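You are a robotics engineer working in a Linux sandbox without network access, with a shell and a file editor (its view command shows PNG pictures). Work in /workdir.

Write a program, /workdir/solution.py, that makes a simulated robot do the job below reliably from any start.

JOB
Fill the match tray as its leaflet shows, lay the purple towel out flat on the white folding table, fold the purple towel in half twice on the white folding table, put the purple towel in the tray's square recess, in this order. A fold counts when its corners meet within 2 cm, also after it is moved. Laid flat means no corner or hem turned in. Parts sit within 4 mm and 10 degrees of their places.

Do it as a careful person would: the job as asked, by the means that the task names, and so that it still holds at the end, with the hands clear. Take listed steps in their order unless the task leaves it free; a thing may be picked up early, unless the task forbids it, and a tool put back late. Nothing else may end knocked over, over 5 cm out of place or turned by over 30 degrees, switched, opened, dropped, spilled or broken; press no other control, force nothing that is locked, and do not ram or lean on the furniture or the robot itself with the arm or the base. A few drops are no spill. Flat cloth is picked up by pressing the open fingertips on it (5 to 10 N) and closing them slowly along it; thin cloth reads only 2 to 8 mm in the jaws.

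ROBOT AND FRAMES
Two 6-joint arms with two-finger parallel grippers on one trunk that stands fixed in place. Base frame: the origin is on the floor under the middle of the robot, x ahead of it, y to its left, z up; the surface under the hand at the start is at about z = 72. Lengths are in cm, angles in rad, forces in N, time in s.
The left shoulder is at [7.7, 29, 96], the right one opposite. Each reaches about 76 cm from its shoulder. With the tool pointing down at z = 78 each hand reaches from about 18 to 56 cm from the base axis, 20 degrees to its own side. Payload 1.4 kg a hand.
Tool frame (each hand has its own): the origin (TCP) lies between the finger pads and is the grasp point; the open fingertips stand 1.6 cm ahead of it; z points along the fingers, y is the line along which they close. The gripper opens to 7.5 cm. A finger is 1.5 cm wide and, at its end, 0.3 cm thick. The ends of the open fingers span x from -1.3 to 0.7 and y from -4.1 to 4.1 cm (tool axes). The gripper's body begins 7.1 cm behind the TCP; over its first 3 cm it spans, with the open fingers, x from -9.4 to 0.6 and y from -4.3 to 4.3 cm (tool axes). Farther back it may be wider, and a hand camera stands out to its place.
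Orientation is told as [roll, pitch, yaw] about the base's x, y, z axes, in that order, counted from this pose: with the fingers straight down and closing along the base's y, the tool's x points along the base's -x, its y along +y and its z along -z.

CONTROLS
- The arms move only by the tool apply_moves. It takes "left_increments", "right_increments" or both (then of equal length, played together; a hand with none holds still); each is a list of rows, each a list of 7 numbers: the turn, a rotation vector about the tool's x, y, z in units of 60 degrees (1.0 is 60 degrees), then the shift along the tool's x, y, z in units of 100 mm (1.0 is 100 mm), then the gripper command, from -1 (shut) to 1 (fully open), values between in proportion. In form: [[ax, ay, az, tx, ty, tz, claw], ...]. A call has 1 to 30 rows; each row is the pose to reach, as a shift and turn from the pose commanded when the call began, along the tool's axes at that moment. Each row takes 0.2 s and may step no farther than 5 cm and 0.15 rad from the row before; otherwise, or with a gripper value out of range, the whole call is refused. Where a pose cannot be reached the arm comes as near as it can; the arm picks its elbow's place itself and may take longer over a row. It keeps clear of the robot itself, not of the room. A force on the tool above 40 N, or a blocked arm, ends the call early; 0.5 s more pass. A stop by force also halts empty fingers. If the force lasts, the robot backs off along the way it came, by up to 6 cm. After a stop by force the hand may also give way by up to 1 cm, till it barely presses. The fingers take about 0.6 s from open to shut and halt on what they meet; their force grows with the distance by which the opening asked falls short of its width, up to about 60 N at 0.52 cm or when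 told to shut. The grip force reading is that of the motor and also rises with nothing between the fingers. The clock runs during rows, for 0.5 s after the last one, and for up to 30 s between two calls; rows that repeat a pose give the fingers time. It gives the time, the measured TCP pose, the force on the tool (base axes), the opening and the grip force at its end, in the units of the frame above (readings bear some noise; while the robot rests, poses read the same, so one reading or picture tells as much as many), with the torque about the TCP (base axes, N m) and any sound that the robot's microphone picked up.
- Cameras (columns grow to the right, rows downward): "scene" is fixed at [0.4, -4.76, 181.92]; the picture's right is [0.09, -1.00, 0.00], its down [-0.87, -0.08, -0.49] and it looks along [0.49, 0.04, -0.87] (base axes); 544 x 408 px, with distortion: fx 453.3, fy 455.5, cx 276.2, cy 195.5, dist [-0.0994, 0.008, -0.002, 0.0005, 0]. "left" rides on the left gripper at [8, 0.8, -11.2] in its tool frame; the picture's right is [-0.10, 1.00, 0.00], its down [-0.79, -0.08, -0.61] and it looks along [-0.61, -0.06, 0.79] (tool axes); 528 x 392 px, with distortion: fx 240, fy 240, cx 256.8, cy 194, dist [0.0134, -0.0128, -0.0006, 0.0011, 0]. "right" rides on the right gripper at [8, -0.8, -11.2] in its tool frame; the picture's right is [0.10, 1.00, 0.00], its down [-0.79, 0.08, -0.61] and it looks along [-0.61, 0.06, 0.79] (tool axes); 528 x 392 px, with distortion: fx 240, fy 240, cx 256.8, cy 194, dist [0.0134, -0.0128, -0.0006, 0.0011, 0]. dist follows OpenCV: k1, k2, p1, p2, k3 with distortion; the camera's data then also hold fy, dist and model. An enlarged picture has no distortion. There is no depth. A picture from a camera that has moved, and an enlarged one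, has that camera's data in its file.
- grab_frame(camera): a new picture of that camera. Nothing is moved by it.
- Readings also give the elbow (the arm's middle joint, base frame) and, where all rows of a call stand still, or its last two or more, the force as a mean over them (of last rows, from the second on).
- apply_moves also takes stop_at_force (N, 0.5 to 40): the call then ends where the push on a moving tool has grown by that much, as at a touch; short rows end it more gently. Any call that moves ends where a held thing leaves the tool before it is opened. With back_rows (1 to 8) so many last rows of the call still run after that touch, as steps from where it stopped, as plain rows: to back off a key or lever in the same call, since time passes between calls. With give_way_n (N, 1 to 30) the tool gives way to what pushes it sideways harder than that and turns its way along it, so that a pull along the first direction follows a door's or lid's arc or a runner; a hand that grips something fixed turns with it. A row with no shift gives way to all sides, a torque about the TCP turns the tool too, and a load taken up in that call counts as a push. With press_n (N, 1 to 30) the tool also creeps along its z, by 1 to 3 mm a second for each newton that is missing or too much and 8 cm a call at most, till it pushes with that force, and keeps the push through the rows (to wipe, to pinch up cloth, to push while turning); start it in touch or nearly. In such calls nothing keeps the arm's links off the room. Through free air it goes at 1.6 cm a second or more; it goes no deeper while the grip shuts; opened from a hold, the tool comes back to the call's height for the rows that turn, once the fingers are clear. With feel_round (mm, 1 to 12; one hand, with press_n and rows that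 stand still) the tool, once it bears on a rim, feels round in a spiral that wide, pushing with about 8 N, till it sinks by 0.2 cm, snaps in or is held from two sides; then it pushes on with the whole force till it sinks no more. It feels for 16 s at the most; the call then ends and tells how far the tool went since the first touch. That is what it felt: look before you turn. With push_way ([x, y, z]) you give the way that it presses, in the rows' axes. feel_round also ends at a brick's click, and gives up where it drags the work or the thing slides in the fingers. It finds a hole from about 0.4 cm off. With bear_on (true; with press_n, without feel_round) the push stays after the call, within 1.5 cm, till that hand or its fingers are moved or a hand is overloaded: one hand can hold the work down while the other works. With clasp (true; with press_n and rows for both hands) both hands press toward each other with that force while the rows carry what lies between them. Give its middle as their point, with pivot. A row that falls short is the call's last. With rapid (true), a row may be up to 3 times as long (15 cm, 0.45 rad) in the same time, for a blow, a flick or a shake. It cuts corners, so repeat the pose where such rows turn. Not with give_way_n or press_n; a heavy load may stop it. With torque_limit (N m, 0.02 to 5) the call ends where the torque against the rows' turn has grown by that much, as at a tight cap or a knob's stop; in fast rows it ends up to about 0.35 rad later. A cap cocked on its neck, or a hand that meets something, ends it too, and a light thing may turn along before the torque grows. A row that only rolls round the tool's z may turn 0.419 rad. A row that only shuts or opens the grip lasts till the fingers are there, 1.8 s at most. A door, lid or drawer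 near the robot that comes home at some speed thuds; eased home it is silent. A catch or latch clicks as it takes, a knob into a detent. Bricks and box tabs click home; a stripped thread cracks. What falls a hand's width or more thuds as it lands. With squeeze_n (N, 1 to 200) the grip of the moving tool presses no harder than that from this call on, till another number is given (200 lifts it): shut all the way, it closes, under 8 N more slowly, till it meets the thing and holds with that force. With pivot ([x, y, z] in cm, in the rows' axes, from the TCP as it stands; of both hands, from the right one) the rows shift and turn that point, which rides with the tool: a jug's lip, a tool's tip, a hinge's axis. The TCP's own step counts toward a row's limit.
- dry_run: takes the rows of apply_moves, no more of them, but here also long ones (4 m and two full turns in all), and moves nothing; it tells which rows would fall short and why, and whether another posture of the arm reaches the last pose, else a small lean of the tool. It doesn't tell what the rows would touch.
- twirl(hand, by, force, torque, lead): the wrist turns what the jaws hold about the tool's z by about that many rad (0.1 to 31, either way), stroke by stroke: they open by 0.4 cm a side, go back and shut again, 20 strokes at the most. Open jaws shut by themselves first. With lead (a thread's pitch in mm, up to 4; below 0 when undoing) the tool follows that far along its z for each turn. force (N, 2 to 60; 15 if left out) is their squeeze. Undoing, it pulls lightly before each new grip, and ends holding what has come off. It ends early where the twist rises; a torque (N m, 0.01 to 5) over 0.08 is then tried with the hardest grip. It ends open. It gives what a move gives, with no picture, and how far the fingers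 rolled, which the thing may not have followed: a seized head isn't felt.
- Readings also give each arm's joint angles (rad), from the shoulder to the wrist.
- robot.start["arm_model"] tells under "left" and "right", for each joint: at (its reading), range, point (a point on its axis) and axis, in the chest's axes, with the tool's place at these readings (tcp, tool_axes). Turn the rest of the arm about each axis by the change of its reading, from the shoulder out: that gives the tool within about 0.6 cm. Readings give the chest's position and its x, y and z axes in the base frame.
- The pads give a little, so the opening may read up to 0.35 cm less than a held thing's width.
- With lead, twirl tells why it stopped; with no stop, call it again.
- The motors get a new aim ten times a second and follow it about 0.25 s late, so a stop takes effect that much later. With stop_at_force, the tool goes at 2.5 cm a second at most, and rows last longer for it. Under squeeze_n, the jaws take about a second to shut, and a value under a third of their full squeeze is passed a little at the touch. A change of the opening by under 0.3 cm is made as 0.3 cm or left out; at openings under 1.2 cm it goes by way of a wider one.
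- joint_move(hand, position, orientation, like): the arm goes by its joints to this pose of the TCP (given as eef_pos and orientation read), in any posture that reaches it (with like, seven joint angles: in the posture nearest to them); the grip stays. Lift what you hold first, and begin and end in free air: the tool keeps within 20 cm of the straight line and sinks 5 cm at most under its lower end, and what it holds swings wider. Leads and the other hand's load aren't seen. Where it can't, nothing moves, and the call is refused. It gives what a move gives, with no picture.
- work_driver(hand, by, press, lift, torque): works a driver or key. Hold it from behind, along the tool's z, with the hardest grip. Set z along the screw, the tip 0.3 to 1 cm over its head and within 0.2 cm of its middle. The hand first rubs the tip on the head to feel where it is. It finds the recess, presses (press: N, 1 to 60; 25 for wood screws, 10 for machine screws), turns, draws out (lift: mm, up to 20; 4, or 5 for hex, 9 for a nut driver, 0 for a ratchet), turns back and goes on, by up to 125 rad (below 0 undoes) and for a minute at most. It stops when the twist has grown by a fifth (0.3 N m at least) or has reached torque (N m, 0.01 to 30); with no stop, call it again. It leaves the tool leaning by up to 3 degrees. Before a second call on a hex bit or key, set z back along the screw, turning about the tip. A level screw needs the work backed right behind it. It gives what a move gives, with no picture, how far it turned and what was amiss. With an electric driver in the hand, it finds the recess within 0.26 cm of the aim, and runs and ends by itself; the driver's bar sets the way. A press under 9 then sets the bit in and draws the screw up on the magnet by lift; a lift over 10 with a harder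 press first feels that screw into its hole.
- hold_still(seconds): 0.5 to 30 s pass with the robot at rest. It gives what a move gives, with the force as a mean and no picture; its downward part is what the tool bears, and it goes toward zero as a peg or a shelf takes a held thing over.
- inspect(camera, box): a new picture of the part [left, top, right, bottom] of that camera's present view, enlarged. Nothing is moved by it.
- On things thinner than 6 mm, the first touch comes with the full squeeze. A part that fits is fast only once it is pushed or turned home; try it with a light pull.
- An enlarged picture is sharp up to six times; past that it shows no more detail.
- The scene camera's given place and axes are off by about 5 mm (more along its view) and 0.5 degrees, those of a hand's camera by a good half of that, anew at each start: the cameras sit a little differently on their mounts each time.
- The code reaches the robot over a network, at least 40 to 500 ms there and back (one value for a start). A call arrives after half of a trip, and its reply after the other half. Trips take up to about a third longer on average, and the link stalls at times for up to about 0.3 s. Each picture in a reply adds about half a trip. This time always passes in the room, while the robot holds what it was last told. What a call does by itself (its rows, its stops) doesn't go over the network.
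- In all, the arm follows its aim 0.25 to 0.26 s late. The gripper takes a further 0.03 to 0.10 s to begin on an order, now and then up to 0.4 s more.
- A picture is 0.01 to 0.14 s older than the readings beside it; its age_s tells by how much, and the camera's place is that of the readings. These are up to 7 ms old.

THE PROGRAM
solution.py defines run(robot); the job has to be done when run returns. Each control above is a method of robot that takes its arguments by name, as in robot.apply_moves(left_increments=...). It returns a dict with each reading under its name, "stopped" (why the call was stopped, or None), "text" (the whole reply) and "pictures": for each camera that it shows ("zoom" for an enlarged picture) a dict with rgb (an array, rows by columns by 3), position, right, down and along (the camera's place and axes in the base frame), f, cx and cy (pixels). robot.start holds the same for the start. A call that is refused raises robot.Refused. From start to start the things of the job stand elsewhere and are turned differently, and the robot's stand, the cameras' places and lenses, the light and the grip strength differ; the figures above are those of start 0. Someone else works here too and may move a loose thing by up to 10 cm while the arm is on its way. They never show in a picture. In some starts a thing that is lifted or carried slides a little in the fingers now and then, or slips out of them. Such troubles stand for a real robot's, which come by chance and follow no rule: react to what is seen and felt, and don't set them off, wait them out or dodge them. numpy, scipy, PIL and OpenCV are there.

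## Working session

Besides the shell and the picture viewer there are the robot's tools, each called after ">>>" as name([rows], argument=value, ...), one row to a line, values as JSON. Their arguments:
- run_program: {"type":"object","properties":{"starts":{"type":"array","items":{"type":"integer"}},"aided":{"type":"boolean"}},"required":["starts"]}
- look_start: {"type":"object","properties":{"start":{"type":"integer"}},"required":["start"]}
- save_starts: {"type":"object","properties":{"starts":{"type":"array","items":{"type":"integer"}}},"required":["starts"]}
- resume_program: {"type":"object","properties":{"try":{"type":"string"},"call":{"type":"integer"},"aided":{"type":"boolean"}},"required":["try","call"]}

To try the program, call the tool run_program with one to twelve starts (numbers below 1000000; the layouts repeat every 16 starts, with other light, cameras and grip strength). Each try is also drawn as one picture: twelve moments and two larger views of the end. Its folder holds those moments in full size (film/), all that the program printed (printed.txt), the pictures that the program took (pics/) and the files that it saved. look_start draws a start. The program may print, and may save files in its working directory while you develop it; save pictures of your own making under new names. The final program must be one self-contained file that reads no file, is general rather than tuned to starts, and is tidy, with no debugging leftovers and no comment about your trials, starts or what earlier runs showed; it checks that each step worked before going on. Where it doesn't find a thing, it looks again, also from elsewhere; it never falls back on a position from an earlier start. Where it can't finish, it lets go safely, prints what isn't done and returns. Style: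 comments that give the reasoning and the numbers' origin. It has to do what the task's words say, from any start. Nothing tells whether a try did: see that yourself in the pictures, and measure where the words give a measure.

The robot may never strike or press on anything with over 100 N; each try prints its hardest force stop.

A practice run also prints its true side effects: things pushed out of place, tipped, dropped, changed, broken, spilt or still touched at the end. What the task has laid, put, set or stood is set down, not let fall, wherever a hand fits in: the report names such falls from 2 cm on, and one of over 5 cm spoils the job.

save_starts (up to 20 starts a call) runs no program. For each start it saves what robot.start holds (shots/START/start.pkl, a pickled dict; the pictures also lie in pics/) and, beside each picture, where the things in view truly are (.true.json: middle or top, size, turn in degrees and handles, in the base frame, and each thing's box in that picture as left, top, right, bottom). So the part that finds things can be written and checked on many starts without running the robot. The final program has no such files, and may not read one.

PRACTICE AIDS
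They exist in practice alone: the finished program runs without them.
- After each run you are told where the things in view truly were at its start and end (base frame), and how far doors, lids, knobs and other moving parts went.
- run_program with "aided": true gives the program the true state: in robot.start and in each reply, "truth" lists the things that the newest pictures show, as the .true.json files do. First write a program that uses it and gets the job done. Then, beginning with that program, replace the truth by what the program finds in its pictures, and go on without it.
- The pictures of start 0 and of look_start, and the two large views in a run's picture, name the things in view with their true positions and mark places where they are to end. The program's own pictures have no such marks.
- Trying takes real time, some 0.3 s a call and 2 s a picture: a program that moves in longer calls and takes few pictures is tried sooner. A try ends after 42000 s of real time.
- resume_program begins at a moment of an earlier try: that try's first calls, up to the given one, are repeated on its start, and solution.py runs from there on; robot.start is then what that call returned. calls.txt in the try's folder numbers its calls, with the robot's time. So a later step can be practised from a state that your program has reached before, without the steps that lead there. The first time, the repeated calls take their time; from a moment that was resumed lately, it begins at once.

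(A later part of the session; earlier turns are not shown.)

```bash
cd /workdir && cat src/70_cloth.py
```

```text
# ----------------------------------------------------------------------------------------------- handling cloth

# By the number of layers: how far inside the rim the inner finger presses, and how much higher than on one layer it
# stands there. Bent up into the jaws, a loose layer falls 0.8 cm short of the one above, so two need more bite.
# Four are scooped up at a crease, and these numbers only tell how they are laid down.
BITE, RISE = {1: 2.7, 2: 3.5, 4: 3.3}, {1: 0.0, 2: 0.45, 4: 1.3}
# To take only the upper half of a stack, the outer finger stands this much higher than the inner one, which squashes
# it. That puts the outer fingertip just above the lower half.
PEEL = 0.45
BESIDE = 0.6        # the outer finger comes down this far outside the rim
SQUASHED = 0.3      # what one layer reads in the shut jaws, and under a pressing fingertip
READS = {1: (0.18, 0.59), 2: (0.5, 1.1)}    # the range of that for one layer and for two, as a rim may curl up in the jaws
PRESS = 6.5         # N; the task asks for 5 to 10
SCOOP = 58 * DEG    # a finger pushed along the table jams unless it leans by more than the angle of friction, about 45
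GUARD = 2.5         # the robot stops arms that come about this near to each other
HOVER = 6.0         # from this height a hand's camera sees 2.5 cm past the place where the fingers will come down


class Mishap(Exception):
    """The cloth was not caught or has slipped, or an arm was stopped on its way."""


def tip_pose(arm, point, R):
    R = arm.eased(point - R @ pad(R), R)
    return point - R @ pad(R), R


def tip_of(arm):
    p, R, _ = arm.pose
    return p + R @ pad(R)


class Grasp:
    """A place where the jaws straddle the cloth's rim: a corner or a spot on a hem, with the ways that the edges face.

    With aside, the fingers take the first of a corner's edges that far from the corner. With peel, they take only the
    upper half of the layers, and reach farther in, as its rim may lie inside the one that shows.
    """

    def __init__(self, point, sides, layers=1, aside=0.0, peel=False):
        self.point, self.sides, self.layers, self.aside = point, sides, layers, aside
        self.diagonal = len(sides) == 2 and not aside
        self.inward = -unit(sum(sides) if self.diagonal else sides[0])
        self.yaw = heading(self.inward) + math.pi / 2       # of a hand that closes straight across the rim
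        self.rim = point - aside * sides[-1]
        self.taken = layers // 2 if peel else layers
        self.bite, self.shut = BITE[self.taken] + 0.5 * peel, self.taken * SQUASHED
        # How much higher the inner fingertip stands than on one layer, and than the outer one.
        self.rise, self.roll = (RISE[layers] * 0.6, -PEEL) if peel else (RISE[layers], RISE[layers])

    @property
    def wide(self):
        return self.bite + BESIDE

    @property
    def spot(self):
        """Where the inner finger presses."""
        return self.rim + self.bite * self.inward

    def shifted(self, step):
        other = copy.copy(self)
        other.point, other.rim = self.point + step, self.rim + step
        return other

    def mended(self, gap):
        """The grasp to try next, deeper and with the outer finger higher or lower; None if the jaws hold what they should."""
        (least, most), other = READS[self.taken], copy.copy(self)
        other.bite += 0.6
        other.roll += -PEEL if gap > most else PEEL / 2 if self.roll < 0 else 0.0
        return None if least < gap < most else other

    def span(self, R):
        """The opening that puts the outer finger beside the cloth; jaws that are askew to a hem need more."""
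        return self.wide if self.diagonal else self.wide / max(0.7, abs(R[:, 1] @ self.inward))

    def finger(self, R, opening):
        """The inner fingertip, which is the one on the cloth, in the tool's axes."""
        return pad(R) + [0, math.copysign(opening / 2, R[:, 1] @ self.inward), 0]

    def pose(self, R, opening, lift=0.0):
        """The tool's pose with the inner fingertip on the cloth, given the hand's axes with level jaws.

        On a stack the hand rolls, so that the outer fingertip still reaches the table and gets under the last layer.
        """
        way = math.copysign(1, R[:, 1] @ self.inward) * R[:, 1]
        rolled = rot(math.asin(self.roll / max(opening, abs(self.roll) + 1.3)) * np.cross(way, UP)) @ R
        # Jaws that are askew to a corner's diagonal still have to cross it inside the cloth.
        inner = self.rim + 1.7 * (self.inward - (self.inward @ way) * way) + self.bite * way if self.diagonal else self.spot
        return inner + (self.rise + SQUASHED + lift) * UP - rolled @ self.finger(R, opening), rolled

    def scooping(self, R, inside, opening, lift=0.0):
        """The tool's pose and opening with the hand rolled far over and its lower fingertip that far inside the rim."""
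        rolled = rot(SCOOP * np.cross(self.inward, UP)) @ R
        lower = self.rim + inside * self.inward + (SQUASHED + lift) * UP
        return lower - rolled @ (self.finger(R, opening) * [1, -1, 1]), rolled, opening

    def held(self, R):
        """The shut fingertips' place and the tool's axes."""
        p, rolled = self.pose(R, self.shut)
        return p + rolled @ pad(rolled), rolled

    def stances(self, table, arm, freedom):
        """How an arm can pinch here, within freedom (degrees) of closing straight across: (cost, turn, tilt, axes)."""
        body = gripper_points(arm, self.wide)
        upper = np.tile(body[:, 2] < -4, 3)
        for turn, tilt in itertools.product(range(0, 360, 10), (-15, -7, 2, 10, 18, 25, 31, 36, 41)):
            askew, R = abs(wrap(turn, 180)), attitude(self.yaw + turn * DEG, tilt * DEG)
            if askew > freedom or arm.slack(*self.pose(R, self.wide)) < 0.05:
                continue
            poses = [self.pose(R, self.wide), self.pose(R, self.shut), self.pose(R, self.wide, HOVER)]
            slack, points = min(arm.slack(*pose) for pose in poses), np.concatenate([p + body @ axes.T for p, axes in poses])
            # All but the fingers stay above the ball rest, which is 1.2 cm high, and the tray.
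            room = min(table.clearance(points, None, False), table.clearance(points[upper]) - 0.9)
            if slack > 0.05 and room > 0.6:
                yield askew / 40 + ((tilt - 10) / 26) ** 2 + 2 * max(0, 0.25 - slack) + max(0, 1.2 - room), turn, tilt, R

    def found_by(self, rig, arm):
        """The same grasp, measured again by a hand that is over it; None if that hand doesn't see the rim there."""
        outline = Outline([rig.look(arm, [self.point, self.rim], 5.5)], self.rim, 7.0 + self.aside / 2, self.layers)
        point = outline.locate(self.point, self.sides, self.aside)
        if point is None:
            # A corner that is not square, or half hidden by the heap, still shows as the rim's outermost point.
            offsets = outline.points[outline.seen] - self.rim[:2]
            near = offsets[np.linalg.norm(offsets, axis=1) < 1.5]
            if not len(near):
                return None
            point = self.point + at(near[(near @ self.inward[:2] + 0.5 * np.linalg.norm(near, axis=1)).argmin()], 0)
        return self.shifted(point - self.point)


def spacing(poses):
    """How near two arms in these poses, {arm: (place, axes)}, come to each other."""
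    if len(poses) < 2 or math.dist(*(pose[0] for pose in poses.values())) > 55:
        return 20.0
    clouds = []
    for arm, (p, R, *_) in poses.items():
        joints = arm.skeleton(arm.joints(p, R)[0])[0]
        clouds.append(np.r_[np.linspace(joints[0], joints[1], 6), np.linspace(joints[1], joints[2], 6)[1:], joints[3:4],
                            p + gripper_points(arm, 3.0) @ R.T])
    # The links are 10 cm thick; the robot's own guard gives the upper arms, with their motors, a wider berth.
    radii = np.pad([7.0] * 6 + [5.0] * 6, (0, len(clouds[0]) - 12))
    return (cdist(*clouds) - radii - radii[:, None]).min()


def in_turns(paths):
    """Times the arms' rows, together or one after the other, so that they keep apart: (least spacing, rows)."""
    longest, options = max(map(len, paths.values())), []
    for late in None, *paths:
        waits = {arm: longest - len(rows) if late is None else longest * (arm is late) for arm, rows in paths.items()}
        timed = {arm: [arm.pose] * waits[arm] + rows for arm, rows in paths.items()}
        options.append((min(spacing({arm: rows[min(i, len(rows) - 1)] for arm, rows in timed.items()})
                            for i in range(3, 2 * longest + 3)), timed))
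        if options[-1][0] > GUARD:
            break
    return max(options, key=lambda option: option[0])


def passable(table, curve):
    """Whether the arms can take the fingertips along curve(t) -> {arm: (point, axes)}."""
    for t in np.linspace(1, 0.1, 10):
        poses = {arm: tip_pose(arm, *stop) for arm, stop in curve(t).items()}
        if spacing(poses) < GUARD or any(
                arm.slack(p, R) < -0.01 or table.clearance(p + gripper_points(arm, 0.0) @ R.T, None, False) < 0.6
                for arm, (p, R) in poses.items()):
            return False
    return True


def cheapest(options, count):
    """The cheapest ways to pick one option, (cost, ...), for each arm, {arm: options}: (cost, {arm: the rest of it})."""
    picks = heapq.nsmallest(count, itertools.product(*options.values()), key=lambda pick: sum(one[0] for one in pick))
    return [(sum(one[0] for one in pick), {arm: one[1:] for arm, one in zip(options, pick)}) for pick in picks]


def transfer(table, starts, ends, route, freedom, leeway, mirrored=False):
    """The best way to pinch the cloth at starts and lay it down at ends, each {arm: Grasp}, or None.

    The hands turn as the cloth does and keep their tilt, within leeway (degrees). In a fold, mirrored, the cloth
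    passes under the other finger instead. route makes the curve between the fingertips' poses at both ends.
    Returns (cost, first axes, last axes).
    """
    def clear(grasps, choices, count):
        """A few of the cheapest choices in which the arms keep apart, low and lifted."""
        return itertools.islice(((cost, pick) for cost, pick in cheapest(choices, count) if all(
            spacing({arm: grasps[arm].pose(pick[arm][0], grasps[arm].shut, lift) for arm in pick}) > GUARD + 0.5
            for lift in (0, HOVER))), 0, count // 50, 3)

    options = {}
    for arm, start in starts.items():
        firsts, options[arm] = list(start.stances(table, arm, freedom)), []
        lasts = list(ends[arm].stances(table, arm, freedom + leeway)) if firsts else []
        for cost, turn, tilt, R in firsts:
            twists = [math.hypot(wrap(last[1] - (180 - turn if mirrored else turn), 360), last[2] - tilt) for last in lasts]
            # The hand takes the shorter way round, which must not lead through the stop of its roll joint.
            onward = [(0.6 * last[0] + twist / 30, last[3]) for last, twist in zip(lasts, twists) if twist <= leeway
                      and abs(swivel(arm, ends[arm].point, last[3]) - swivel(arm, start.point, R)) < 170 * DEG]
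            if onward:
                options[arm].append((cost + min(one[0] for one in onward), R, onward))
        if not options[arm]:
            return None
    for cost, pick in clear(starts, options, 1800):
        for _, last in clear(ends, {arm: onward for arm, (_, onward) in pick.items()}, 600):
            axes = [{arm: one[0] for arm, one in choice.items()} for choice in (pick, last)]
            held = [{arm: grasps[arm].held(R) for arm, R in each.items()} for grasps, each in zip((starts, ends), axes)]
            if passable(table, route(*held)):
                return cost, *axes
    return None


def swivel(arm, point, R):
    """The hand's yaw, counted on through the turret and the roll joint without ever wrapping round."""
    radial = heading(point - SHOULDER[arm.side])
    return radial + wrap(hand_yaw(R) - radial)


def blend(R0, R1, t):
    return R0 @ rot(t * rotvec(R0.T @ R1))


def follow(rig, curve, rows, start=0.0, end=1.0):
    """Takes the fingertips that hold the cloth along a curve, or a part of it."""
    stops = [curve(start + t * (end - start)) for t in ease(np.arange(1, rows + 1) / rows)]
    paths = {arm: [(*tip_pose(arm, *stop[arm]), 0.0) for stop in stops] for arm in stops[0]}
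    if rig.move(paths, touching=True) or any(arm.gap < SQUASHED / 2 or norm(tip_of(arm) - point) > 3
                                             for arm, (point, _) in stops[-1].items()):
        raise Mishap


def in_step(stops, step):
    """Rows that take several arms to their stops, {arm: (place, axes, opening)}, in the same time."""
    count = max(len(arm.path(stop, step=step, rows=2)) for arm, stop in stops.items())
    return {arm: arm.path(stop, step=step, rows=count) for arm, stop in stops.items()}


def trim(rig, stops):
    """Takes out the last millimetres by which friction leaves the arms off their stops."""
    for _ in range(2):
        if all(norm(arm.pose[0] - stop[0]) < 0.17 for arm, stop in stops.items()):
            break
        rig.move(in_step(stops, 0.4), touching=True)


def approach(rig, stops):
    """Brings the hands to their stops over the cloth; where their ways would cross, first to places farther apart."""
    rig.park(*(arm for arm in rig.arms.values() if len(stops) == 2 or arm not in stops))
    for arm in stops:
        rig.renew(arm)
    middle = np.mean([stop[0] for stop in stops.values()], 0)
    for apart in 0.0, 4.0, 8.0:
        paths = {arm: rig.over(arm, p + apart * unit(p - middle), *rest) for arm, (p, *rest) in stops.items()}
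        least, paths = in_turns(paths)
        if least > GUARD - 0.5:
            break
    if least < GUARD - 0.5 or rig.move(paths) or apart and rig.move(in_step(stops, 2.0)):
        raise Mishap


def sighted(rig, arm, grasp, R):
    """A grasp as measured by the hand that will be there, from 3 cm nearer to its corner, which then is in plain view."""
    approach(rig, {arm: (*grasp.shifted(3 * grasp.sides[-1]).pose(R, grasp.wide, HOVER), grasp.wide)})
    return grasp.found_by(rig, arm) or grasp


def pinch(rig, grasps, axes):
    """Hovers, looks, presses the open fingertips on the cloth and closes them slowly; a hand that misses tries again.

    The inner finger stays where it is and the outer one sweeps the rim up against it, so the towel isn't dragged.
    Returns for each arm the step from the grasp's point, as its camera saw it, to where the inner finger came down.
    """
    def stops(lift):
        return {arm: (*grasp.pose(axes[arm], grasp.span(axes[arm]), lift), grasp.span(axes[arm]))
                for arm, grasp in grasps.items()}

    def pressing(arm, opening, share):
        grasp = grasps[arm]
        force = -share * (PRESS + 0.8 * (grasp.layers - 1)) * UP
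        return (*arm.pushing(*grasp.pose(axes[arm], max(opening, grasp.shut)), force), opening)

    approach(rig, stops(HOVER))
    bites = {}
    for _ in range(3):
        grasps = {arm: grasp.found_by(rig, arm) for arm, grasp in grasps.items()}
        if None in grasps.values():
            break
        spans = {arm: stop[2] for arm, stop in stops(0.0).items()}
        rig.move(in_step(stops(1.3), 1.6), touching=True)
        trim(rig, stops(1.3))
        rig.move(in_step(stops(0.3), 0.4), touching=True)
        rig.move({arm: [pressing(arm, spans[arm], share) for share in (0, 0.35, 0.7, 1)] for arm in grasps}, True)
        for arm, grasp in grasps.items():
            bites[arm] = at(arm.pose[0] + arm.pose[1] @ grasp.finger(axes[arm], spans[arm]) - grasp.point, 0.0)
        # The gripper takes steps of 3 mm or more only, and none under 1.2 cm but the last.
        count = int((min(spans.values()) - 1.3) / 0.33) + 1
        if rig.move({arm: [pressing(arm, opening, 1) for opening in (*np.linspace(spans[arm], 1.3, count)[1:], 0, 0, 0)]
                     for arm in grasps}, True, squeeze_n=200):
            break
        again = {arm: other for arm, grasp in grasps.items() if (other := grasp.mended(arm.gap))}
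        if not again:
            return bites
        release(rig, {arm: grasps[arm] for arm in again}, axes)
        grasps = again
    raise Mishap


def scoop(rig, arm, grasp, R):
    """Slides one fingertip along the table under a stack's crease while the other closes down on it.

    A pinch would bend the stack up into the jaws, which draws the upper layers out of line.
    """
    approach(rig, {arm: (*grasp.pose(R, 4.0, HOVER), 4.0)})
    grasp = grasp.found_by(rig, arm)
    if grasp is None or rig.move({arm: arm.path(*(grasp.scooping(R, -1.2, 4.0, lift) for lift in (3.5, 0.6)), step=1.6)}):
        raise Mishap
    p, rolled, _ = grasp.scooping(R, -1.2, 4.0)
    rig.move({arm: [(*arm.pushing(p, rolled, -force * UP), 4.0) for force in (0, 1.5, 3)]}, touching=True)
    touch = np.clip(arm.pose[0][2] - p[2], -0.4, 0.4)
    # The upper fingertip comes down 2.8 cm inside the rim, and the lower one passes under it.
    rows = [grasp.scooping(R, inside, 4.0, touch) for inside in np.linspace(-1.2, 2.8 - 4.0 * math.cos(SCOOP), 6)]
    rows += [(*grasp.scooping(R, 2.8 - max(opening, 1.1) * math.cos(SCOOP), max(opening, 1.1), touch)[:2], opening)
             for opening in (*np.linspace(4.0, 1.6, 8)[1:], 0, 0, 0)]
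    if rig.move({arm: [(*arm.pushing(p, axes, -1.5 * UP), opening) for p, axes, opening in rows]}, True,
                squeeze_n=200) or arm.gap < 2 * SQUASHED:
        raise Mishap


def unscoop(rig, arm, grasp):
    """The upper finger lifts off the stack, and the lower one slides out sideways from under it."""
    p, R, _ = arm.pose
    way = math.copysign(0.5, R[:, 1] @ grasp.inward) * R[:, 1]
    rows = [(p + (opening - arm.gap) * way, R, opening) for opening in (1.5, 2.0, 2.5, 3.0, 3.0)]
    rig.move({arm: rows + glide(rows[-1], (rows[-1][0] - 4 * grasp.inward + UP, R, 3.0), 0.6)}, touching=True)
    rig.move({arm: arm.path((arm.pose[0] + HOVER * UP, R), step=1.5)})


def release(rig, grasps, axes):
    """The pinch in reverse: one finger stays on the cloth while the other backs away, so that the rim can unroll."""
    like = next(iter(grasps.values()))
    openings = np.arange(max(1.3, like.shut + 0.5), like.wide + 0.9, 0.45)
    rig.move({arm: [(*grasp.pose(axes[arm], opening), opening) for opening in openings] for arm, grasp in grasps.items()},
             touching=True)
    rig.move(in_step({arm: (*grasp.pose(axes[arm], openings[-1], HOVER), openings[-1]) for arm, grasp in grasps.items()}, 1.5))
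```

```bash
cd /workdir && cat src/90_main.py; cat src/dev2.py; cat tmp/hooks.py; cat tmp/e9.py; cat tmp/ed.py; cat build.sh; sed -n 255,266p src/80_towel.py; sed -n 1,30p src/10_base.py
```

```text
# ------------------------------------------------------------------------------------------------------ the job

STEPS = ('fill the tray', 'lay the towel flat', 'fold it in half', 'fold it in half again', 'put it in the recess')


def review(table):
    """Looks into the tray once more. A part that no picture shows in its seat counts as not seated again."""
    unseen = table.parts
    views = itertools.chain(*(table.views_of(table.tray.point(u, 0), 30, 16) for u in (10, 15)))
    while unseen and (view := next(views, None)):
        unseen = [part for part in unseen if not check_seated(table, view, part)]
    for part in unseen:
        part.centre, part.likeness = None, 0.0
    return not unseen


def run(robot):
    rig, towel, undone = Rig(robot), None, STEPS
    try:
        table = Table(rig, calibrate(rig))
        fill_tray(table)
        undone, towel = STEPS[1:], Towel(table)
        towel.work()
        undone, towel = STEPS[:1], None
        if not review(table):
            fill_tray(table)
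        print('The job is done.')
    except (Trouble, robot.Refused) as trouble:
        if towel and towel.folds is not None:
            undone = undone[towel.folds + 1:]
        print(f'Stopped, because {trouble}. Not done: {", ".join(undone)}.')
    rig.park(*rig.arms.values())


# ---- development hooks (logging only)
import pickle as _pk, time as _tm, os as _os, sys as _sys, traceback as _tb
np.set_printoptions(precision=2, suppress=True, linewidth=190)
class Capped(Exception): pass
class D:
    first=None; hard=1200; real=6000; t0=_tm.time(); n=0; truth={}; rig=None; time=0; tag=''; f=None
START=int(_os.getcwd().rsplit('start',1)[-1]) if 'start' in _os.getcwd() else -1
def log(*a):
    if D.f is None: D.f=open('dev.txt','a',buffering=1)
    print('[%6.1f %4d p%d]'%(D.time,_tm.time()-D.t0,D.n),*[round(float(x),3) if isinstance(x,(float,np.floating)) else x for x in a],file=D.f)
class _Spy:
    def __init__(s,robot):
        s._r=robot; s.start=robot.start; s.Refused=robot.Refused; s._note(robot.start)
    def _note(s,r):
        D.time=r.get('time',D.time)
        for t in r.get('truth') or []: D.truth[t['name']]=t
        if r.get('stopped'): log('STOPPED',r['stopped'])
        D.last=r
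        if D.first is None: D.first=D.time;D.t0=_tm.time()
        if D.time-D.first>D.hard or _tm.time()-D.t0>D.real: D.hard=D.real=1e9;raise Capped
        return r
    def __getattr__(s,k):
        f=getattr(s._r,k)
        return lambda **kw: s._note(f(**kw))
_init=Rig.__init__
def _i(self,robot):
    _init(self,_Spy(robot)); D.rig=self
Rig.__init__=_i
_look=Rig.look
def _l(self,arm=None,*a,**k):
    v=_look(self,arm,*a,**k)
    _os.makedirs('v',exist_ok=True)
    white=arm.white if arm else self.white
    d={k:x for k,x in v.__dict__.items() if k not in('rgb','hsv','smooth','hidden')}
    d.update(png=cv2.imencode('.png',np.round(v.rgb*white).astype('u1'))[1],hid=cv2.imencode('.png',v.hidden)[1],white=white,cam=arm.side if arm else 'scene',
             tag=D.tag or _sys._getframe(1).f_code.co_name,truth=dict(D.truth),time=D.time,
             arms={s:dict(read=x.read,offset=x.offset,shift=x.shift,eye=x.eye,eye_axes=x.eye_axes,gap=x.gap,opening=x.opening,force=x.force) for s,x in self.arms.items()})
    _pk.dump(d,open('v/%03d.pkl'%D.n,'wb')); v.number=D.n; D.n+=1
    return v
Rig.look=_l
NAMES={'white ball':'white match ball','red ball':'red match ball','yellow ball':'yellow match ball','blue chalk':'blue match chalk','green chalk':'green match chalk','timer':'sand shot timer','pick':'capped tip pick','shaper':'round tip shaper'}
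def spy(owner,name,fmt=None):
    f=owner[name] if isinstance(owner,dict) else getattr(owner,name)
    def g(*a,**k):
        try: r=f(*a,**k)
        except Exception as e:
            log(name,'RAISED',repr(e)); raise
        try: log(name,*(fmt(r,*a,**k) if fmt else [r]))
        except IndexError: pass
        except Exception as e: log(name,"fmt error",repr(e))
        return r
    if isinstance(owner,dict): owner[name]=g
    else: setattr(owner,name,g)
G=globals()
spy(Tray,'fit',lambda r,s,v,*a:['q',r[1],'dc',r[0].c-v.c,'dR',rotvec(r[0].R@v.R.T)/DEG])
spy(G,'fingertips',lambda r,rig,arm:[arm.side,r and (r[2]-r[0].project(r[1])).ravel()/r[0].scale(r[1][0])])
spy(G,'adjust',lambda r,rig,*a:['tray',r.centre,r.yaw/DEG,*[(a.offset/DEG,a.shift,a.eye) for a in rig.arms.values()]])
def _terr(part,c):
    t=D.truth.get(NAMES[part.name]); return None if t is None or c is None else np.array(c)-t['centre']
spy(G,'plan',lambda r,t,p:[p.name,'cost',r[0],r[1].side,'take yaw/tilt',heading(-r[2][:,0])/DEG,math.asin(r[2][2,0]*-1)/DEG,'seat' if r[4] is None else r[4],'put',heading(-r[3][:,0])/DEG,math.asin(r[3][2,0]*-1)/DEG])
spy(G,'close_look',lambda r,t,a,p:[r,p.centre,'vs truth',_terr(p,p.centre)])
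spy(G,'take_part',lambda r,t,a,p,R:[r and r[0],'gap',a.gap])
spy(G,'sight_seat',lambda r,t,a,p,h:['foot off',p.centre-p.height/2*p.axes[:,2]-r[0],'true',_trueoff(p)-p.height/2*(p.axes[:,2]-UP)-1.4*UP,'lean',p.axes[:2,2]/DEG])
spy(G,'seat_in_pocket',lambda r,t,a,p,h,*k:[r,'foot z',(a.pose[0]+a.pose[1]@h[0])[2]-p.height/2-TRAY_TOP,'F',a.force])
_move=Rig.move
def _m(self,paths,*a,**k):
    r=_move(self,paths,*a,**k);f=_sys._getframe(1)
    if f.f_code.co_name=='push':
        L=f.f_back.f_locals;log('      push',np.array([L['low'],L['aside'],UP])@(L['where']()-L['mouth']),'F',np.array([L['low'],L['aside'],UP])@L['arm'].force)
    return r
Rig.move=_m
spy(G,'check_seated',lambda r,t,a,p:[r,'true off',_trueoff(p),D.truth.get(NAMES[p.name],{}).get('tilt')])
spy(Table,'search',lambda r,t,w:[[(p.name,round(p.likeness,2),None if p.centre is None else round(norm(_terr(p,p.centre)[:2]),1) if _terr(p,p.centre) is not None else '?') for p in w]])
def _trueoff(p):
    T=D.truth.get('wooden match tray');t=D.truth.get(NAMES[p.name])
    return None if not(T and t) else np.array(t['centre'])-p.seat(Tray(*T['centre'][:2],(T['yaw']+90)*DEG))
_play=Rig.play
def _p(self,tracks,touching,options):
    r=_play(self,tracks,touching,options)
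    if r: log('PLAY STOP',r,[(a.side,a.pose[0],t[-1][0]) for a,t in tracks.items()])
    return r
Rig.play=_p
_pfit=Part.fit
def _pf(self,view,c,ax,*a):
    r=_pfit(self,view,c,ax,*a)
    if _sys._getframe(1).f_code.co_name not in('pale_sightings','<genexpr>'): log('   pfit',self.name,'q',r[2],'d',r[0]-c)
    return r
Part.fit=_pf

def tw(): return D.truth.get('purple towel',{})
def own(): return np.array(tw().get('own_corners',np.zeros((4,3))),float)
def tilt_of(R): return round(hand_yaw(R)/DEG),round(math.asin(-R[2,0])/DEG)
def spread4():
    o=own();return 'maxH %.2f max3 %.2f'%(max(norm((a-b)[:2]) for a in o for b in o),max(norm(a-b) for a in o for b in o))
def corners_line(): return ['open',tw().get('lies_open',0),'top',tw().get('top_z'),own().tolist(),spread4()]
_oblong=Outline.oblong
def _ob(r):
    c=_oblong(r);f=c is not None and Figure(c);o=own()
    log('   outline area %.0f seen %.2f miss %.2f wavy %.2f'%(r.area,r.seen.mean(),getattr(r,'missing',9),getattr(r,'wavy',9)),f and (np.array(f.depths),np.array(f.widths)),
        'err',f and np.array([np.linalg.norm((o-k)[:,:2],axis=1).min() for k in c]))
    return c
Outline.oblong=_ob
spy(Towel,'see',lambda r,s:['folds',s.folds,bool(r[0]),[round(h[0],2) for h in sorted(r[1],reverse=True)[:4]],'\n      TRUE',*corners_line()])
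spy(Towel,'find_site',lambda r,s:[r.middle,heading(r.ahead)/DEG])
spy(Towel,'plan_spread',lambda r,s,h:[[(len(g.sides),g.point[:2]) for g in h],r and ['cost',round(float(r[0]),1),'way',r[5][0].round(1),[(a.side,tilt_of(r[1][a]),tilt_of(r[2][a])) for a in r[1]]]])
spy(Grasp,'found_by',lambda r,s,rig,arm:[arm.side,s.point,r and r.point-s.point,'to true',r and (lambda d:d[np.linalg.norm(d[:,:2],axis=1).argmin()])(own()-r.point)])
spy(G,'pinch',lambda r,rig,g,ax:[[(a.side,tilt_of(ax[a]),'gap',round(a.gap,2),'tip',tip_of(a),'bite',r[a]) for a in r]])
spy(G,'follow',lambda r,rig,curve,rows,start=0,end=1.:[rows,[(a.side[0],tip_of(a),'off',tip_of(a)-s[0],round(a.gap,2)) for a,s in curve(end).items()]])
spy(Towel,'fold');spy(Towel,'put_down');spy(Towel,'spread');spy(G,'review')
spy(Towel,'see_packet',lambda r,s:[r[1],'END',s.table.tray.local(own()).round(1).tolist(),spread4(),'top',tw().get('top_z'),'\n     CORNERS',*corners_line()])
_move2=Rig.move
def _m2(self,paths,*a,**k):
    r=_move2(self,paths,*a,**k);f=_sys._getframe(1)
    if f.f_code.co_name in('pinch','release'):
        for arm in paths:
            g=f.f_locals['grasps'][arm];R=f.f_locals['axes'][arm];p,Q,_=arm.pose
            fi=g.finger(R,arm.gap);fo=fi*[1,-1,1];i,o=p+Q@fi-g.point,p+Q@fo-g.point
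            log('      ',f.f_code.co_name,arm.side[0],'inner %.2f z %.2f outer %.2f z %.2f gap %.2f'%(i@g.inward,i[2],o@g.inward,o[2],arm.gap),'F',arm.force)
    return r
Rig.move=_m2
_follow=follow
def follow(rig,curve,rows,start=0.,end=1.):
    _follow(rig,curve,rows,start,end)
    who=_sys._getframe(1).f_code.co_name
    if SHOTS and (who=='stow' or who=='fold' and rows==7 or who=='unfold' and rows==4):
        D.tag=who+' %d'%rows
        arms=list(curve(0))
        if who!='spread': [rig.look(a,[tip_of(a)],8) for a in arms]
        if who!='fold' and rows>10: rig.look(None,[tip_of(a)-8*UP for a in arms],20)
        D.tag='';log('   own',own().tolist(),spread4())
SHOTS=True
def packet():
    """corner offsets in the packet's frame (x toward the fold-1 crease, y away from the fold-2 crease), top to bottom"""
    o=own();m=o.mean(0);d=unit((np.array(tw()['centre'])-m)*[1,1,0]);A=rot([0,0,heading(d)+math.pi/4])
    p=(o[np.argsort(-o[:,2])]-[0,0,72.3])@A
    return 'PACKET '+' '.join('[%.1f %.1f %.1f]'%tuple(q-p[-1]*[1,1,0]) for q in p)+' '+spread4()
spy(G,'transfer',lambda r,t,s,e,route,*a,**k:[bool(r),getattr(route,'args',[''])[0]] if _sys._getframe(2).f_code.co_name!='plan_spread' else [][0])
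spy(Towel,'plan_stow',lambda r,s,a,f:[tilt_of(r[2]),tilt_of(r[3]),'end',s.table.tray.local(r[1].point)])
spy(G,'scoop',lambda r,rig,a,g,R:['gap',round(a.gap,2),'tip',tip_of(a),'F',a.force])
spy(G,'approach',lambda r,rig,stops:[][0])
def closeups(self,tag,hand=True):
    """pictures for developing the corner check"""
    rig,table=self.rig,self.table
    rig.park(*self.hands,clear=square_about(self.middle,16))
    o=own();spots=[o[o[:,1].argmax()]]+([o[o[:,1].argmin()]] if self.folds==1 else [])
    for p in spots: D.tag=tag+' scene';rig.look(None,[p],5)
    if hand:
        D.tag=tag+' hand';arm=rig.arms['left' if tag!='stowed' else 'right']
        pose=table.lookout(arm,at(o.mean(0),TABLE),28)
        if pose:
            rig.go(arm,*pose,OPEN)
            for p in spots: rig.look(arm,[p],5)
    D.tag='';log('closeups',tag,'CORNERS',*corners_line())
CLOSE=True

CLOSE=False
_cs=stack_corners
def stack_corners(view,corner,diagonal,layers):
    r=_cs(view,corner,diagonal,layers);o=own();o=o[np.argsort(np.linalg.norm((o-corner)[:,:2],axis=1))[:layers]];o=o[np.argsort(-o[:,2])]
    log('   corner_spread',layers,r if r is None else cdist(r,r).max(),'true',cdist(o[:,:2],o[:,:2]).max(),'step',r is not None and max(r[0]-r,key=norm)[:2],(o[0]-o[-1])[:2]);return r
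spy(Towel,'corner_gap');spy(Towel,'survey')
spy(Towel,'unfold',lambda r,s,f,n,stowed=False:[r,n,stowed])
spy(Grasp,'mended',lambda r,s,gap:[s.layers,s.taken,gap,'roll',s.roll,r.roll] if r else [][0])
spy(G,'plan_standing',lambda r,t,p:[p.name,p.centre,p.axes[:,2],r and (r[0].side,r[1][0],tilt_of(r[1][1]),r[2][0],tilt_of(r[2][1]))])
spy(G,'stand_up',lambda r,t,p,*a:[D.truth.get(NAMES[p.name])])
CAP=1000
_see9=Towel.see
def _s9(self):
    if D.time>CAP and self.folds is None or D.time>CAP+100: raise Trouble('dev cap')
    return _see9(self)
Towel.see=_s9
_fetch9=fetch
def fetch(table,part):
    if D.time>CAP-300: raise Trouble('dev cap')
    return _fetch9(table,part)
_run=run
def run(robot):
    try: _run(robot)
    except Exception as e:
        log(_tb.format_exc()); print('error',repr(e))
    D.rig.look();log('FINAL CORNERS',*corners_line());print(spread4())
def sub(path,old,new,count=1):
    path='/workdir/src/'+path;s=open(path).read()
    assert old in s,(path,old[:60])
    open(path,'w').write(s.replace(old,new) if count==0 else s.replace(old,new,count))
def between(path,a,b,new):
    path='/workdir/src/'+path;s=open(path).read();i=s.index(a);j=s.index(b,i) if b else len(s)
    open(path,'w').write(s[:i]+new+s[j:])
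B,R,T,P,F,C,M,DV='10_base.py','20_rig.py','30_tray.py','40_parts.py','50_fill.py','60_cloth.py','90_main.py','dev2.py'
#!/bin/bash
# usage: build.sh files...
cat "$@" > /workdir/solution.py
                                            TABLE + np.interp(t, (0, 0.3, 0.86, 1), (HANG, HANG - 5, 1.3, 0.5))), span), 26)

    # ---- folding it

    @staticmethod
    def arch(starts, ends):
        """The curve of a fold. It rises at 55 degrees: any steeper, it would pull the half that stays after it."""
        height = min(HANG - 4, 0.45 * max(norm(ends[arm][0] - start) for arm, (start, _) in starts.items()))
        return lambda t: {arm: (start + t * (ends[arm][0] - start) + height * math.sin(math.pi * t) * UP,
                                blend(R, ends[arm][1], t)) for arm, (start, R) in starts.items()}

    def fold(self, figure):
"""Fill the match tray, lay the towel flat, fold it twice and put it in the tray's recess.

Lengths are in cm and angles in rad, in the base frame. The program first calibrates both arms and all three
cameras on the empty tray. After that it finds every thing afresh before it touches it, and looks at the result
of every step.
"""
import copy
import functools
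import heapq
import itertools
import math

import cv2
import numpy as np
from scipy.ndimage import gaussian_filter, gaussian_filter1d, median_filter, maximum_filter1d, minimum_filter1d
from scipy.optimize import least_squares
from scipy.spatial.distance import cdist
from scipy.spatial.transform import Rotation

TABLE = 72.0                        # height of the table top, as the task gives it
UP = np.array([0.0, 0.0, 1.0])
DOWN = np.diag([-1.0, 1.0, -1.0])   # the tool's axes with the fingers straight down
SIDES = ('left', 'right')
DEG = math.pi / 180


class Trouble(Exception):
    """A step did not work out; the text says which."""
```

```bash
cd /workdir && grep -h "corner_gap" runs/046_start*/dev.txt | awk '{print $NF}' | sort | uniq -c | sort -k2 | tail -5; grep -n "def views_of" -A28 src/50_fill.py; grep -n "def unit" -A4 src/10_base.py; grep -n "def at" -A4 src/10_base.py
```

```text
      1 2.251
      1 2.253
      1 2.367
      1 2.666
      1 2.914
104:    def views_of(self, target, distance=34, margin=None, plumb=False):
105-        """Yields a picture of a place from each hand that can get one, the nearer arm first."""
106-        for arm in sorted(self.rig.arms.values(), key=lambda arm: norm(target - SHOULDER[arm.side])):
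107-            pose = self.lookout(arm, target, distance, plumb)
108-            if pose:
109-                self.rig.go(arm, *pose, OPEN)
110-                yield self.rig.look(arm, margin and [target], margin)
111-
112-    def clearance(self, points, skip=None, ground=True):
113-        """How near some points come to the parts (but skip), the shelf, the leaflet and, with ground, tray and table."""
114-        u, v, z = self.first_tray.local(points).T
115-        gaps = [outside_box(points, *SHELF), np.maximum(LEAFLET + 0.6 * (z - TABLE) - u, abs(v - 10) - 24)]
116-        if ground:
117-            half = np.array([*TRAY_HALF, 0])
118-            gaps += [z - TABLE - 0.3, outside_box(self.tray.local(points), -half, half + TRAY_TOP * UP)]
119-        for part in self.parts:
120-            if part is not skip and part.centre is not None:
121-                own = (points - part.centre) @ part.axes
122-                if part.ball:
123-                    gaps.append(np.linalg.norm(own, axis=1) - BALL)
124-                else:
125-                    beside = np.hypot(own[:, 0], own[:, 1]) - part.half * (1.3 if part.square else 1)
126-                    gaps.append(np.hypot(np.maximum(beside, 0), np.maximum(abs(own[:, 2]) - part.height / 2, 0)))
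127-        return min(gap.min() for gap in gaps)
128-
129-    def measure_tray(self, view, carried=(), reaches=(0.6, 0.35, 0.2, 0.12)):
130-        """Fits the tray in a hand's picture, leaving out what the parts hide. Returns the fitted view, or None."""
131-        view = copy.copy(view)
132-        view.hidden = self.covered(view, [part for part in self.parts if part.seated] + list(carried), 0.35)
37:def unit(v):
38-    return np.asarray(v, float) / max(norm(v), 1e-9)
39-
40-
41-def wrap(angle, period=2 * math.pi):
53:def at(point, z):
54-    """The point moved to the height z."""
55-    return np.array([point[0], point[1], z], float)
56-
57-
--
66:def attitude(yaw, tilt=0.0):
67-    """Tool axes with the jaws level, the fingers leaning by tilt from straight down toward the heading yaw."""
68-    return rot([0, 0, yaw]) @ rot([0, -tilt, 0]) @ DOWN
69-
70-
```

```bash
cd /workdir && cat tmp/f3.py; python3 tmp/f3.py 2>&1 | tail -60
```

```text
# every second fold in the logged runs: camera corrections along the rim, and the true outcome
import sys,re,glob,numpy as np
np.set_printoptions(precision=1,suppress=True,linewidth=200,floatmode='fixed',sign=' ')
V=lambda s:np.array([float(x) for x in s.split()])
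for d in sorted(glob.glob('/workdir/runs/04[0-9]_start*/dev.txt')):
    L=open(d).read().split('\n');n=0;pend=False;F=[];o1=None
    for l in L:
        m=re.search(r'found_by (\w+) \[([^\]]*)\] \[([^\]]*)\]',l)
        if m: F.append(V(m[3]))
        if '] fold True' in l: pend=True;n+=1;G=F[-4:]
        if '] unfold True' in l: n-=1
        if 'TRUE open' in l:
            o=np.array(eval(re.search(r'(\[\[.*\]\])',l)[1]));op=float(l.split('open')[1].split()[0])
            if op>0.93:
                e=[o[1]-o[0],o[2]-o[1]];a=max([k*x for x in e for k in(1,-1)],key=lambda x:x[0]);a=a/np.linalg.norm(a);lf=np.cross([0,0,1],a);A=np.array([a,lf])
                idx={(i,j):int((o@(i*a+j*lf)).argmax()) for i in(1,-1) for j in(1,-1)};order=[idx[-1,-1],idx[1,-1],idx[1,1],idx[-1,1]];n=0
            elif pend:
                p=o[order]@A.T
                if n==1: R,Lf=p[1]-p[0],p[2]-p[3];p1=p
                elif n==2: print(d.split('/')[-2],'yaw %3.0f'%np.degrees(np.arctan2(a[1],a[0])),'R',R,'L',Lf,'corr',A@G[-2],A@G[-1],'| D-A',p[0]-p[3],'C-D',p[1]-p[0],'B-A',p[2]-p[3],'Amoved',p[3]-p1[3])
            pend=False
043_start129 yaw  -2 R [-0.5  0.7] L [ 0.3 -0.3] corr [ 0.0  0.1] [ 0.5  0.2] | D-A [ 0.6  0.7] C-D [-0.3  1.0] B-A [ 0.2 -0.2] Amoved [ 0.1  0.0]
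043_start131 yaw -13 R [-0.3  0.4] L [ 0.8  0.4] corr [-0.4  0.1] [-0.0 -0.2] | D-A [ 0.0  0.6] C-D [ 0.1  0.9] B-A [ 0.6  0.4] Amoved [ 0.0  0.0]
043_start132 yaw  -6 R [-0.5  0.9] L [ 0.6  0.5] corr [-0.1  0.1] [ 0.1 -0.2] | D-A [ 0.6  0.6] C-D [-0.4  0.9] B-A [ 0.7  0.5] Amoved [ 0.1  0.1]
043_start133 yaw  -1 R [ 1.3  1.0] L [ 0.7  0.2] corr [ 0.3  0.1] [ 0.0 -0.2] | D-A [ 0.2  0.1] C-D [ 1.4  1.1] B-A [ 0.7  0.2] Amoved [ 0.0 -0.1]
043_start135 yaw  -3 R [-0.5  0.9] L [ 0.3  0.2] corr [-0.1  0.1] [-0.2 -0.4] | D-A [ 0.5  0.3] C-D [-0.3  0.8] B-A [ 0.3  0.3] Amoved [-0.1 -0.2]
043_start136 yaw   1 R [-0.4  1.1] L [ 1.1  0.6] corr [ 0.2 -0.1] [ 0.2 -0.0] | D-A [ 0.3  0.6] C-D [-0.2  0.7] B-A [ 1.1  0.6] Amoved [ 0.1 -0.1]
043_start137 yaw -15 R [-0.3  1.0] L [ 0.5 -0.2] corr [-0.2 -0.6] [ 0.0 -0.2] | D-A [ 1.3  1.5] C-D [ 0.1  0.4] B-A [ 0.4 -0.1] Amoved [ 0.1 -0.1]
043_start138 yaw -13 R [-0.1  1.0] L [ 0.7 -0.1] corr [ 0.0 -0.3] [ 0.0 -0.8] | D-A [ 1.6  0.1] C-D [-0.8  1.3] B-A [ 0.6 -0.1] Amoved [-0.0 -0.3]
043_start139 yaw  -5 R [-0.7  0.8] L [ 0.6 -0.3] corr [-0.0  0.0] [ 0.0 -0.4] | D-A [ 0.5  0.0] C-D [-0.7  0.3] B-A [ 0.7 -0.1] Amoved [-0.1 -0.2]
043_start139 yaw  -5 R [ 0.2  0.5] L [ 0.9 -0.3] corr [-0.0 -0.0] [ 0.0 -0.3] | D-A [ 0.1  0.3] C-D [ 0.5  1.1] B-A [ 1.0 -0.0] Amoved [ 0.0 -0.1]
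043_start140 yaw   0 R [-0.3  0.4] L [ 0.0 -0.1] corr [-0.1 -0.1] [ 0.5 -0.1] | D-A [ 0.4 -0.4] C-D [ 0.0  1.3] B-A [ 0.1 -0.0] Amoved [ 0.0  0.2]
044_start12 yaw  -9 R [-0.7  1.3] L [ 0.3 -0.5] corr [ 0.1  0.2] [ 0.0 -0.3] | D-A [ 0.2 -0.9] C-D [-0.5  0.9] B-A [ 0.3 -0.1] Amoved [ 0.2  0.0]
044_start28 yaw  -8 R [-0.6  1.1] L [ 0.9  0.4] corr [-0.2  0.2] [ 0.0 -0.1] | D-A [ 0.2 -0.1] C-D [-0.4  0.7] B-A [ 0.9  0.4] Amoved [ 0.2  0.3]
044_start37 yaw  -9 R [-0.2  0.8] L [ 0.6  0.3] corr [-0.4  0.1] [-0.6 -0.7] | D-A [ 0.3 -0.8] C-D [ 0.3  1.5] B-A [ 0.7  0.3] Amoved [-0.1 -0.0]
044_start60 yaw  -7 R [-0.1  0.7] L [ 0.1 -0.1] corr [ 0.2  0.1] [ 0.2  0.2] | D-A [-0.0 -0.7] C-D [-0.1  1.2] B-A [ 0.1  0.1] Amoved [-0.1  0.4]
046_start148 yaw  -4 R [-0.4  1.1] L [ 0.5  0.6] corr [-0.1  0.1] [ 0.0 -0.4] | D-A [ 0.4  0.6] C-D [-0.2  0.7] B-A [ 0.6  0.6] Amoved [-0.2 -0.0]
046_start149 yaw   1 R [ 0.2  0.9] L [ 0.2 -0.0] corr [ 0.1  0.1] [-0.1 -0.1] | D-A [ 0.5 -0.6] C-D [ 0.1  1.2] B-A [ 0.3  0.1] Amoved [-0.1  0.1]
046_start150 yaw -11 R [-0.2  1.4] L [ 0.6 -1.9] corr [ 0.0  0.1] [ 0.0 -0.6] | D-A [-0.3 -0.9] C-D [ 0.1  0.6] B-A [ 0.6 -1.7] Amoved [ 0.1  0.3]
046_start152 yaw   0 R [-0.6  1.4] L [-0.2  0.0] corr [ 0.1  0.0] [-0.1 -0.0] | D-A [ 0.3 -0.5] C-D [-0.3  1.3] B-A [-0.1  0.0] Amoved [-0.3  0.2]
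046_start154 yaw -19 R [-0.1  0.8] L [ 0.8  0.4] corr [ 0.1  0.1] [-0.0 -0.4] | D-A [ 0.4  0.4] C-D [-0.2  0.9] B-A [ 0.6  0.4] Amoved [-0.1 -0.3]
046_start157 yaw -10 R [-0.7  0.8] L [-0.0  0.1] corr [-0.0  0.1] [-0.0 -0.3] | D-A [ 1.3  0.0] C-D [-0.4  0.8] B-A [-0.0  0.1] Amoved [-0.1  0.2]
046_start158 yaw  -8 R [-0.5  1.5] L [ 2.0  0.4] corr [ 0.1  0.1] [-0.1 -0.4] | D-A [ 0.7  0.9] C-D [-0.4 -0.1] B-A [ 2.0  0.8] Amoved [-0.2 -0.4]
046_start160 yaw  -3 R [-0.8  1.0] L [-0.2  0.3] corr [-0.1  0.1] [-0.0 -0.3] | D-A [ 1.0  0.3] C-D [-0.7  1.0] B-A [-0.2  0.4] Amoved [-0.1 -0.0]
```

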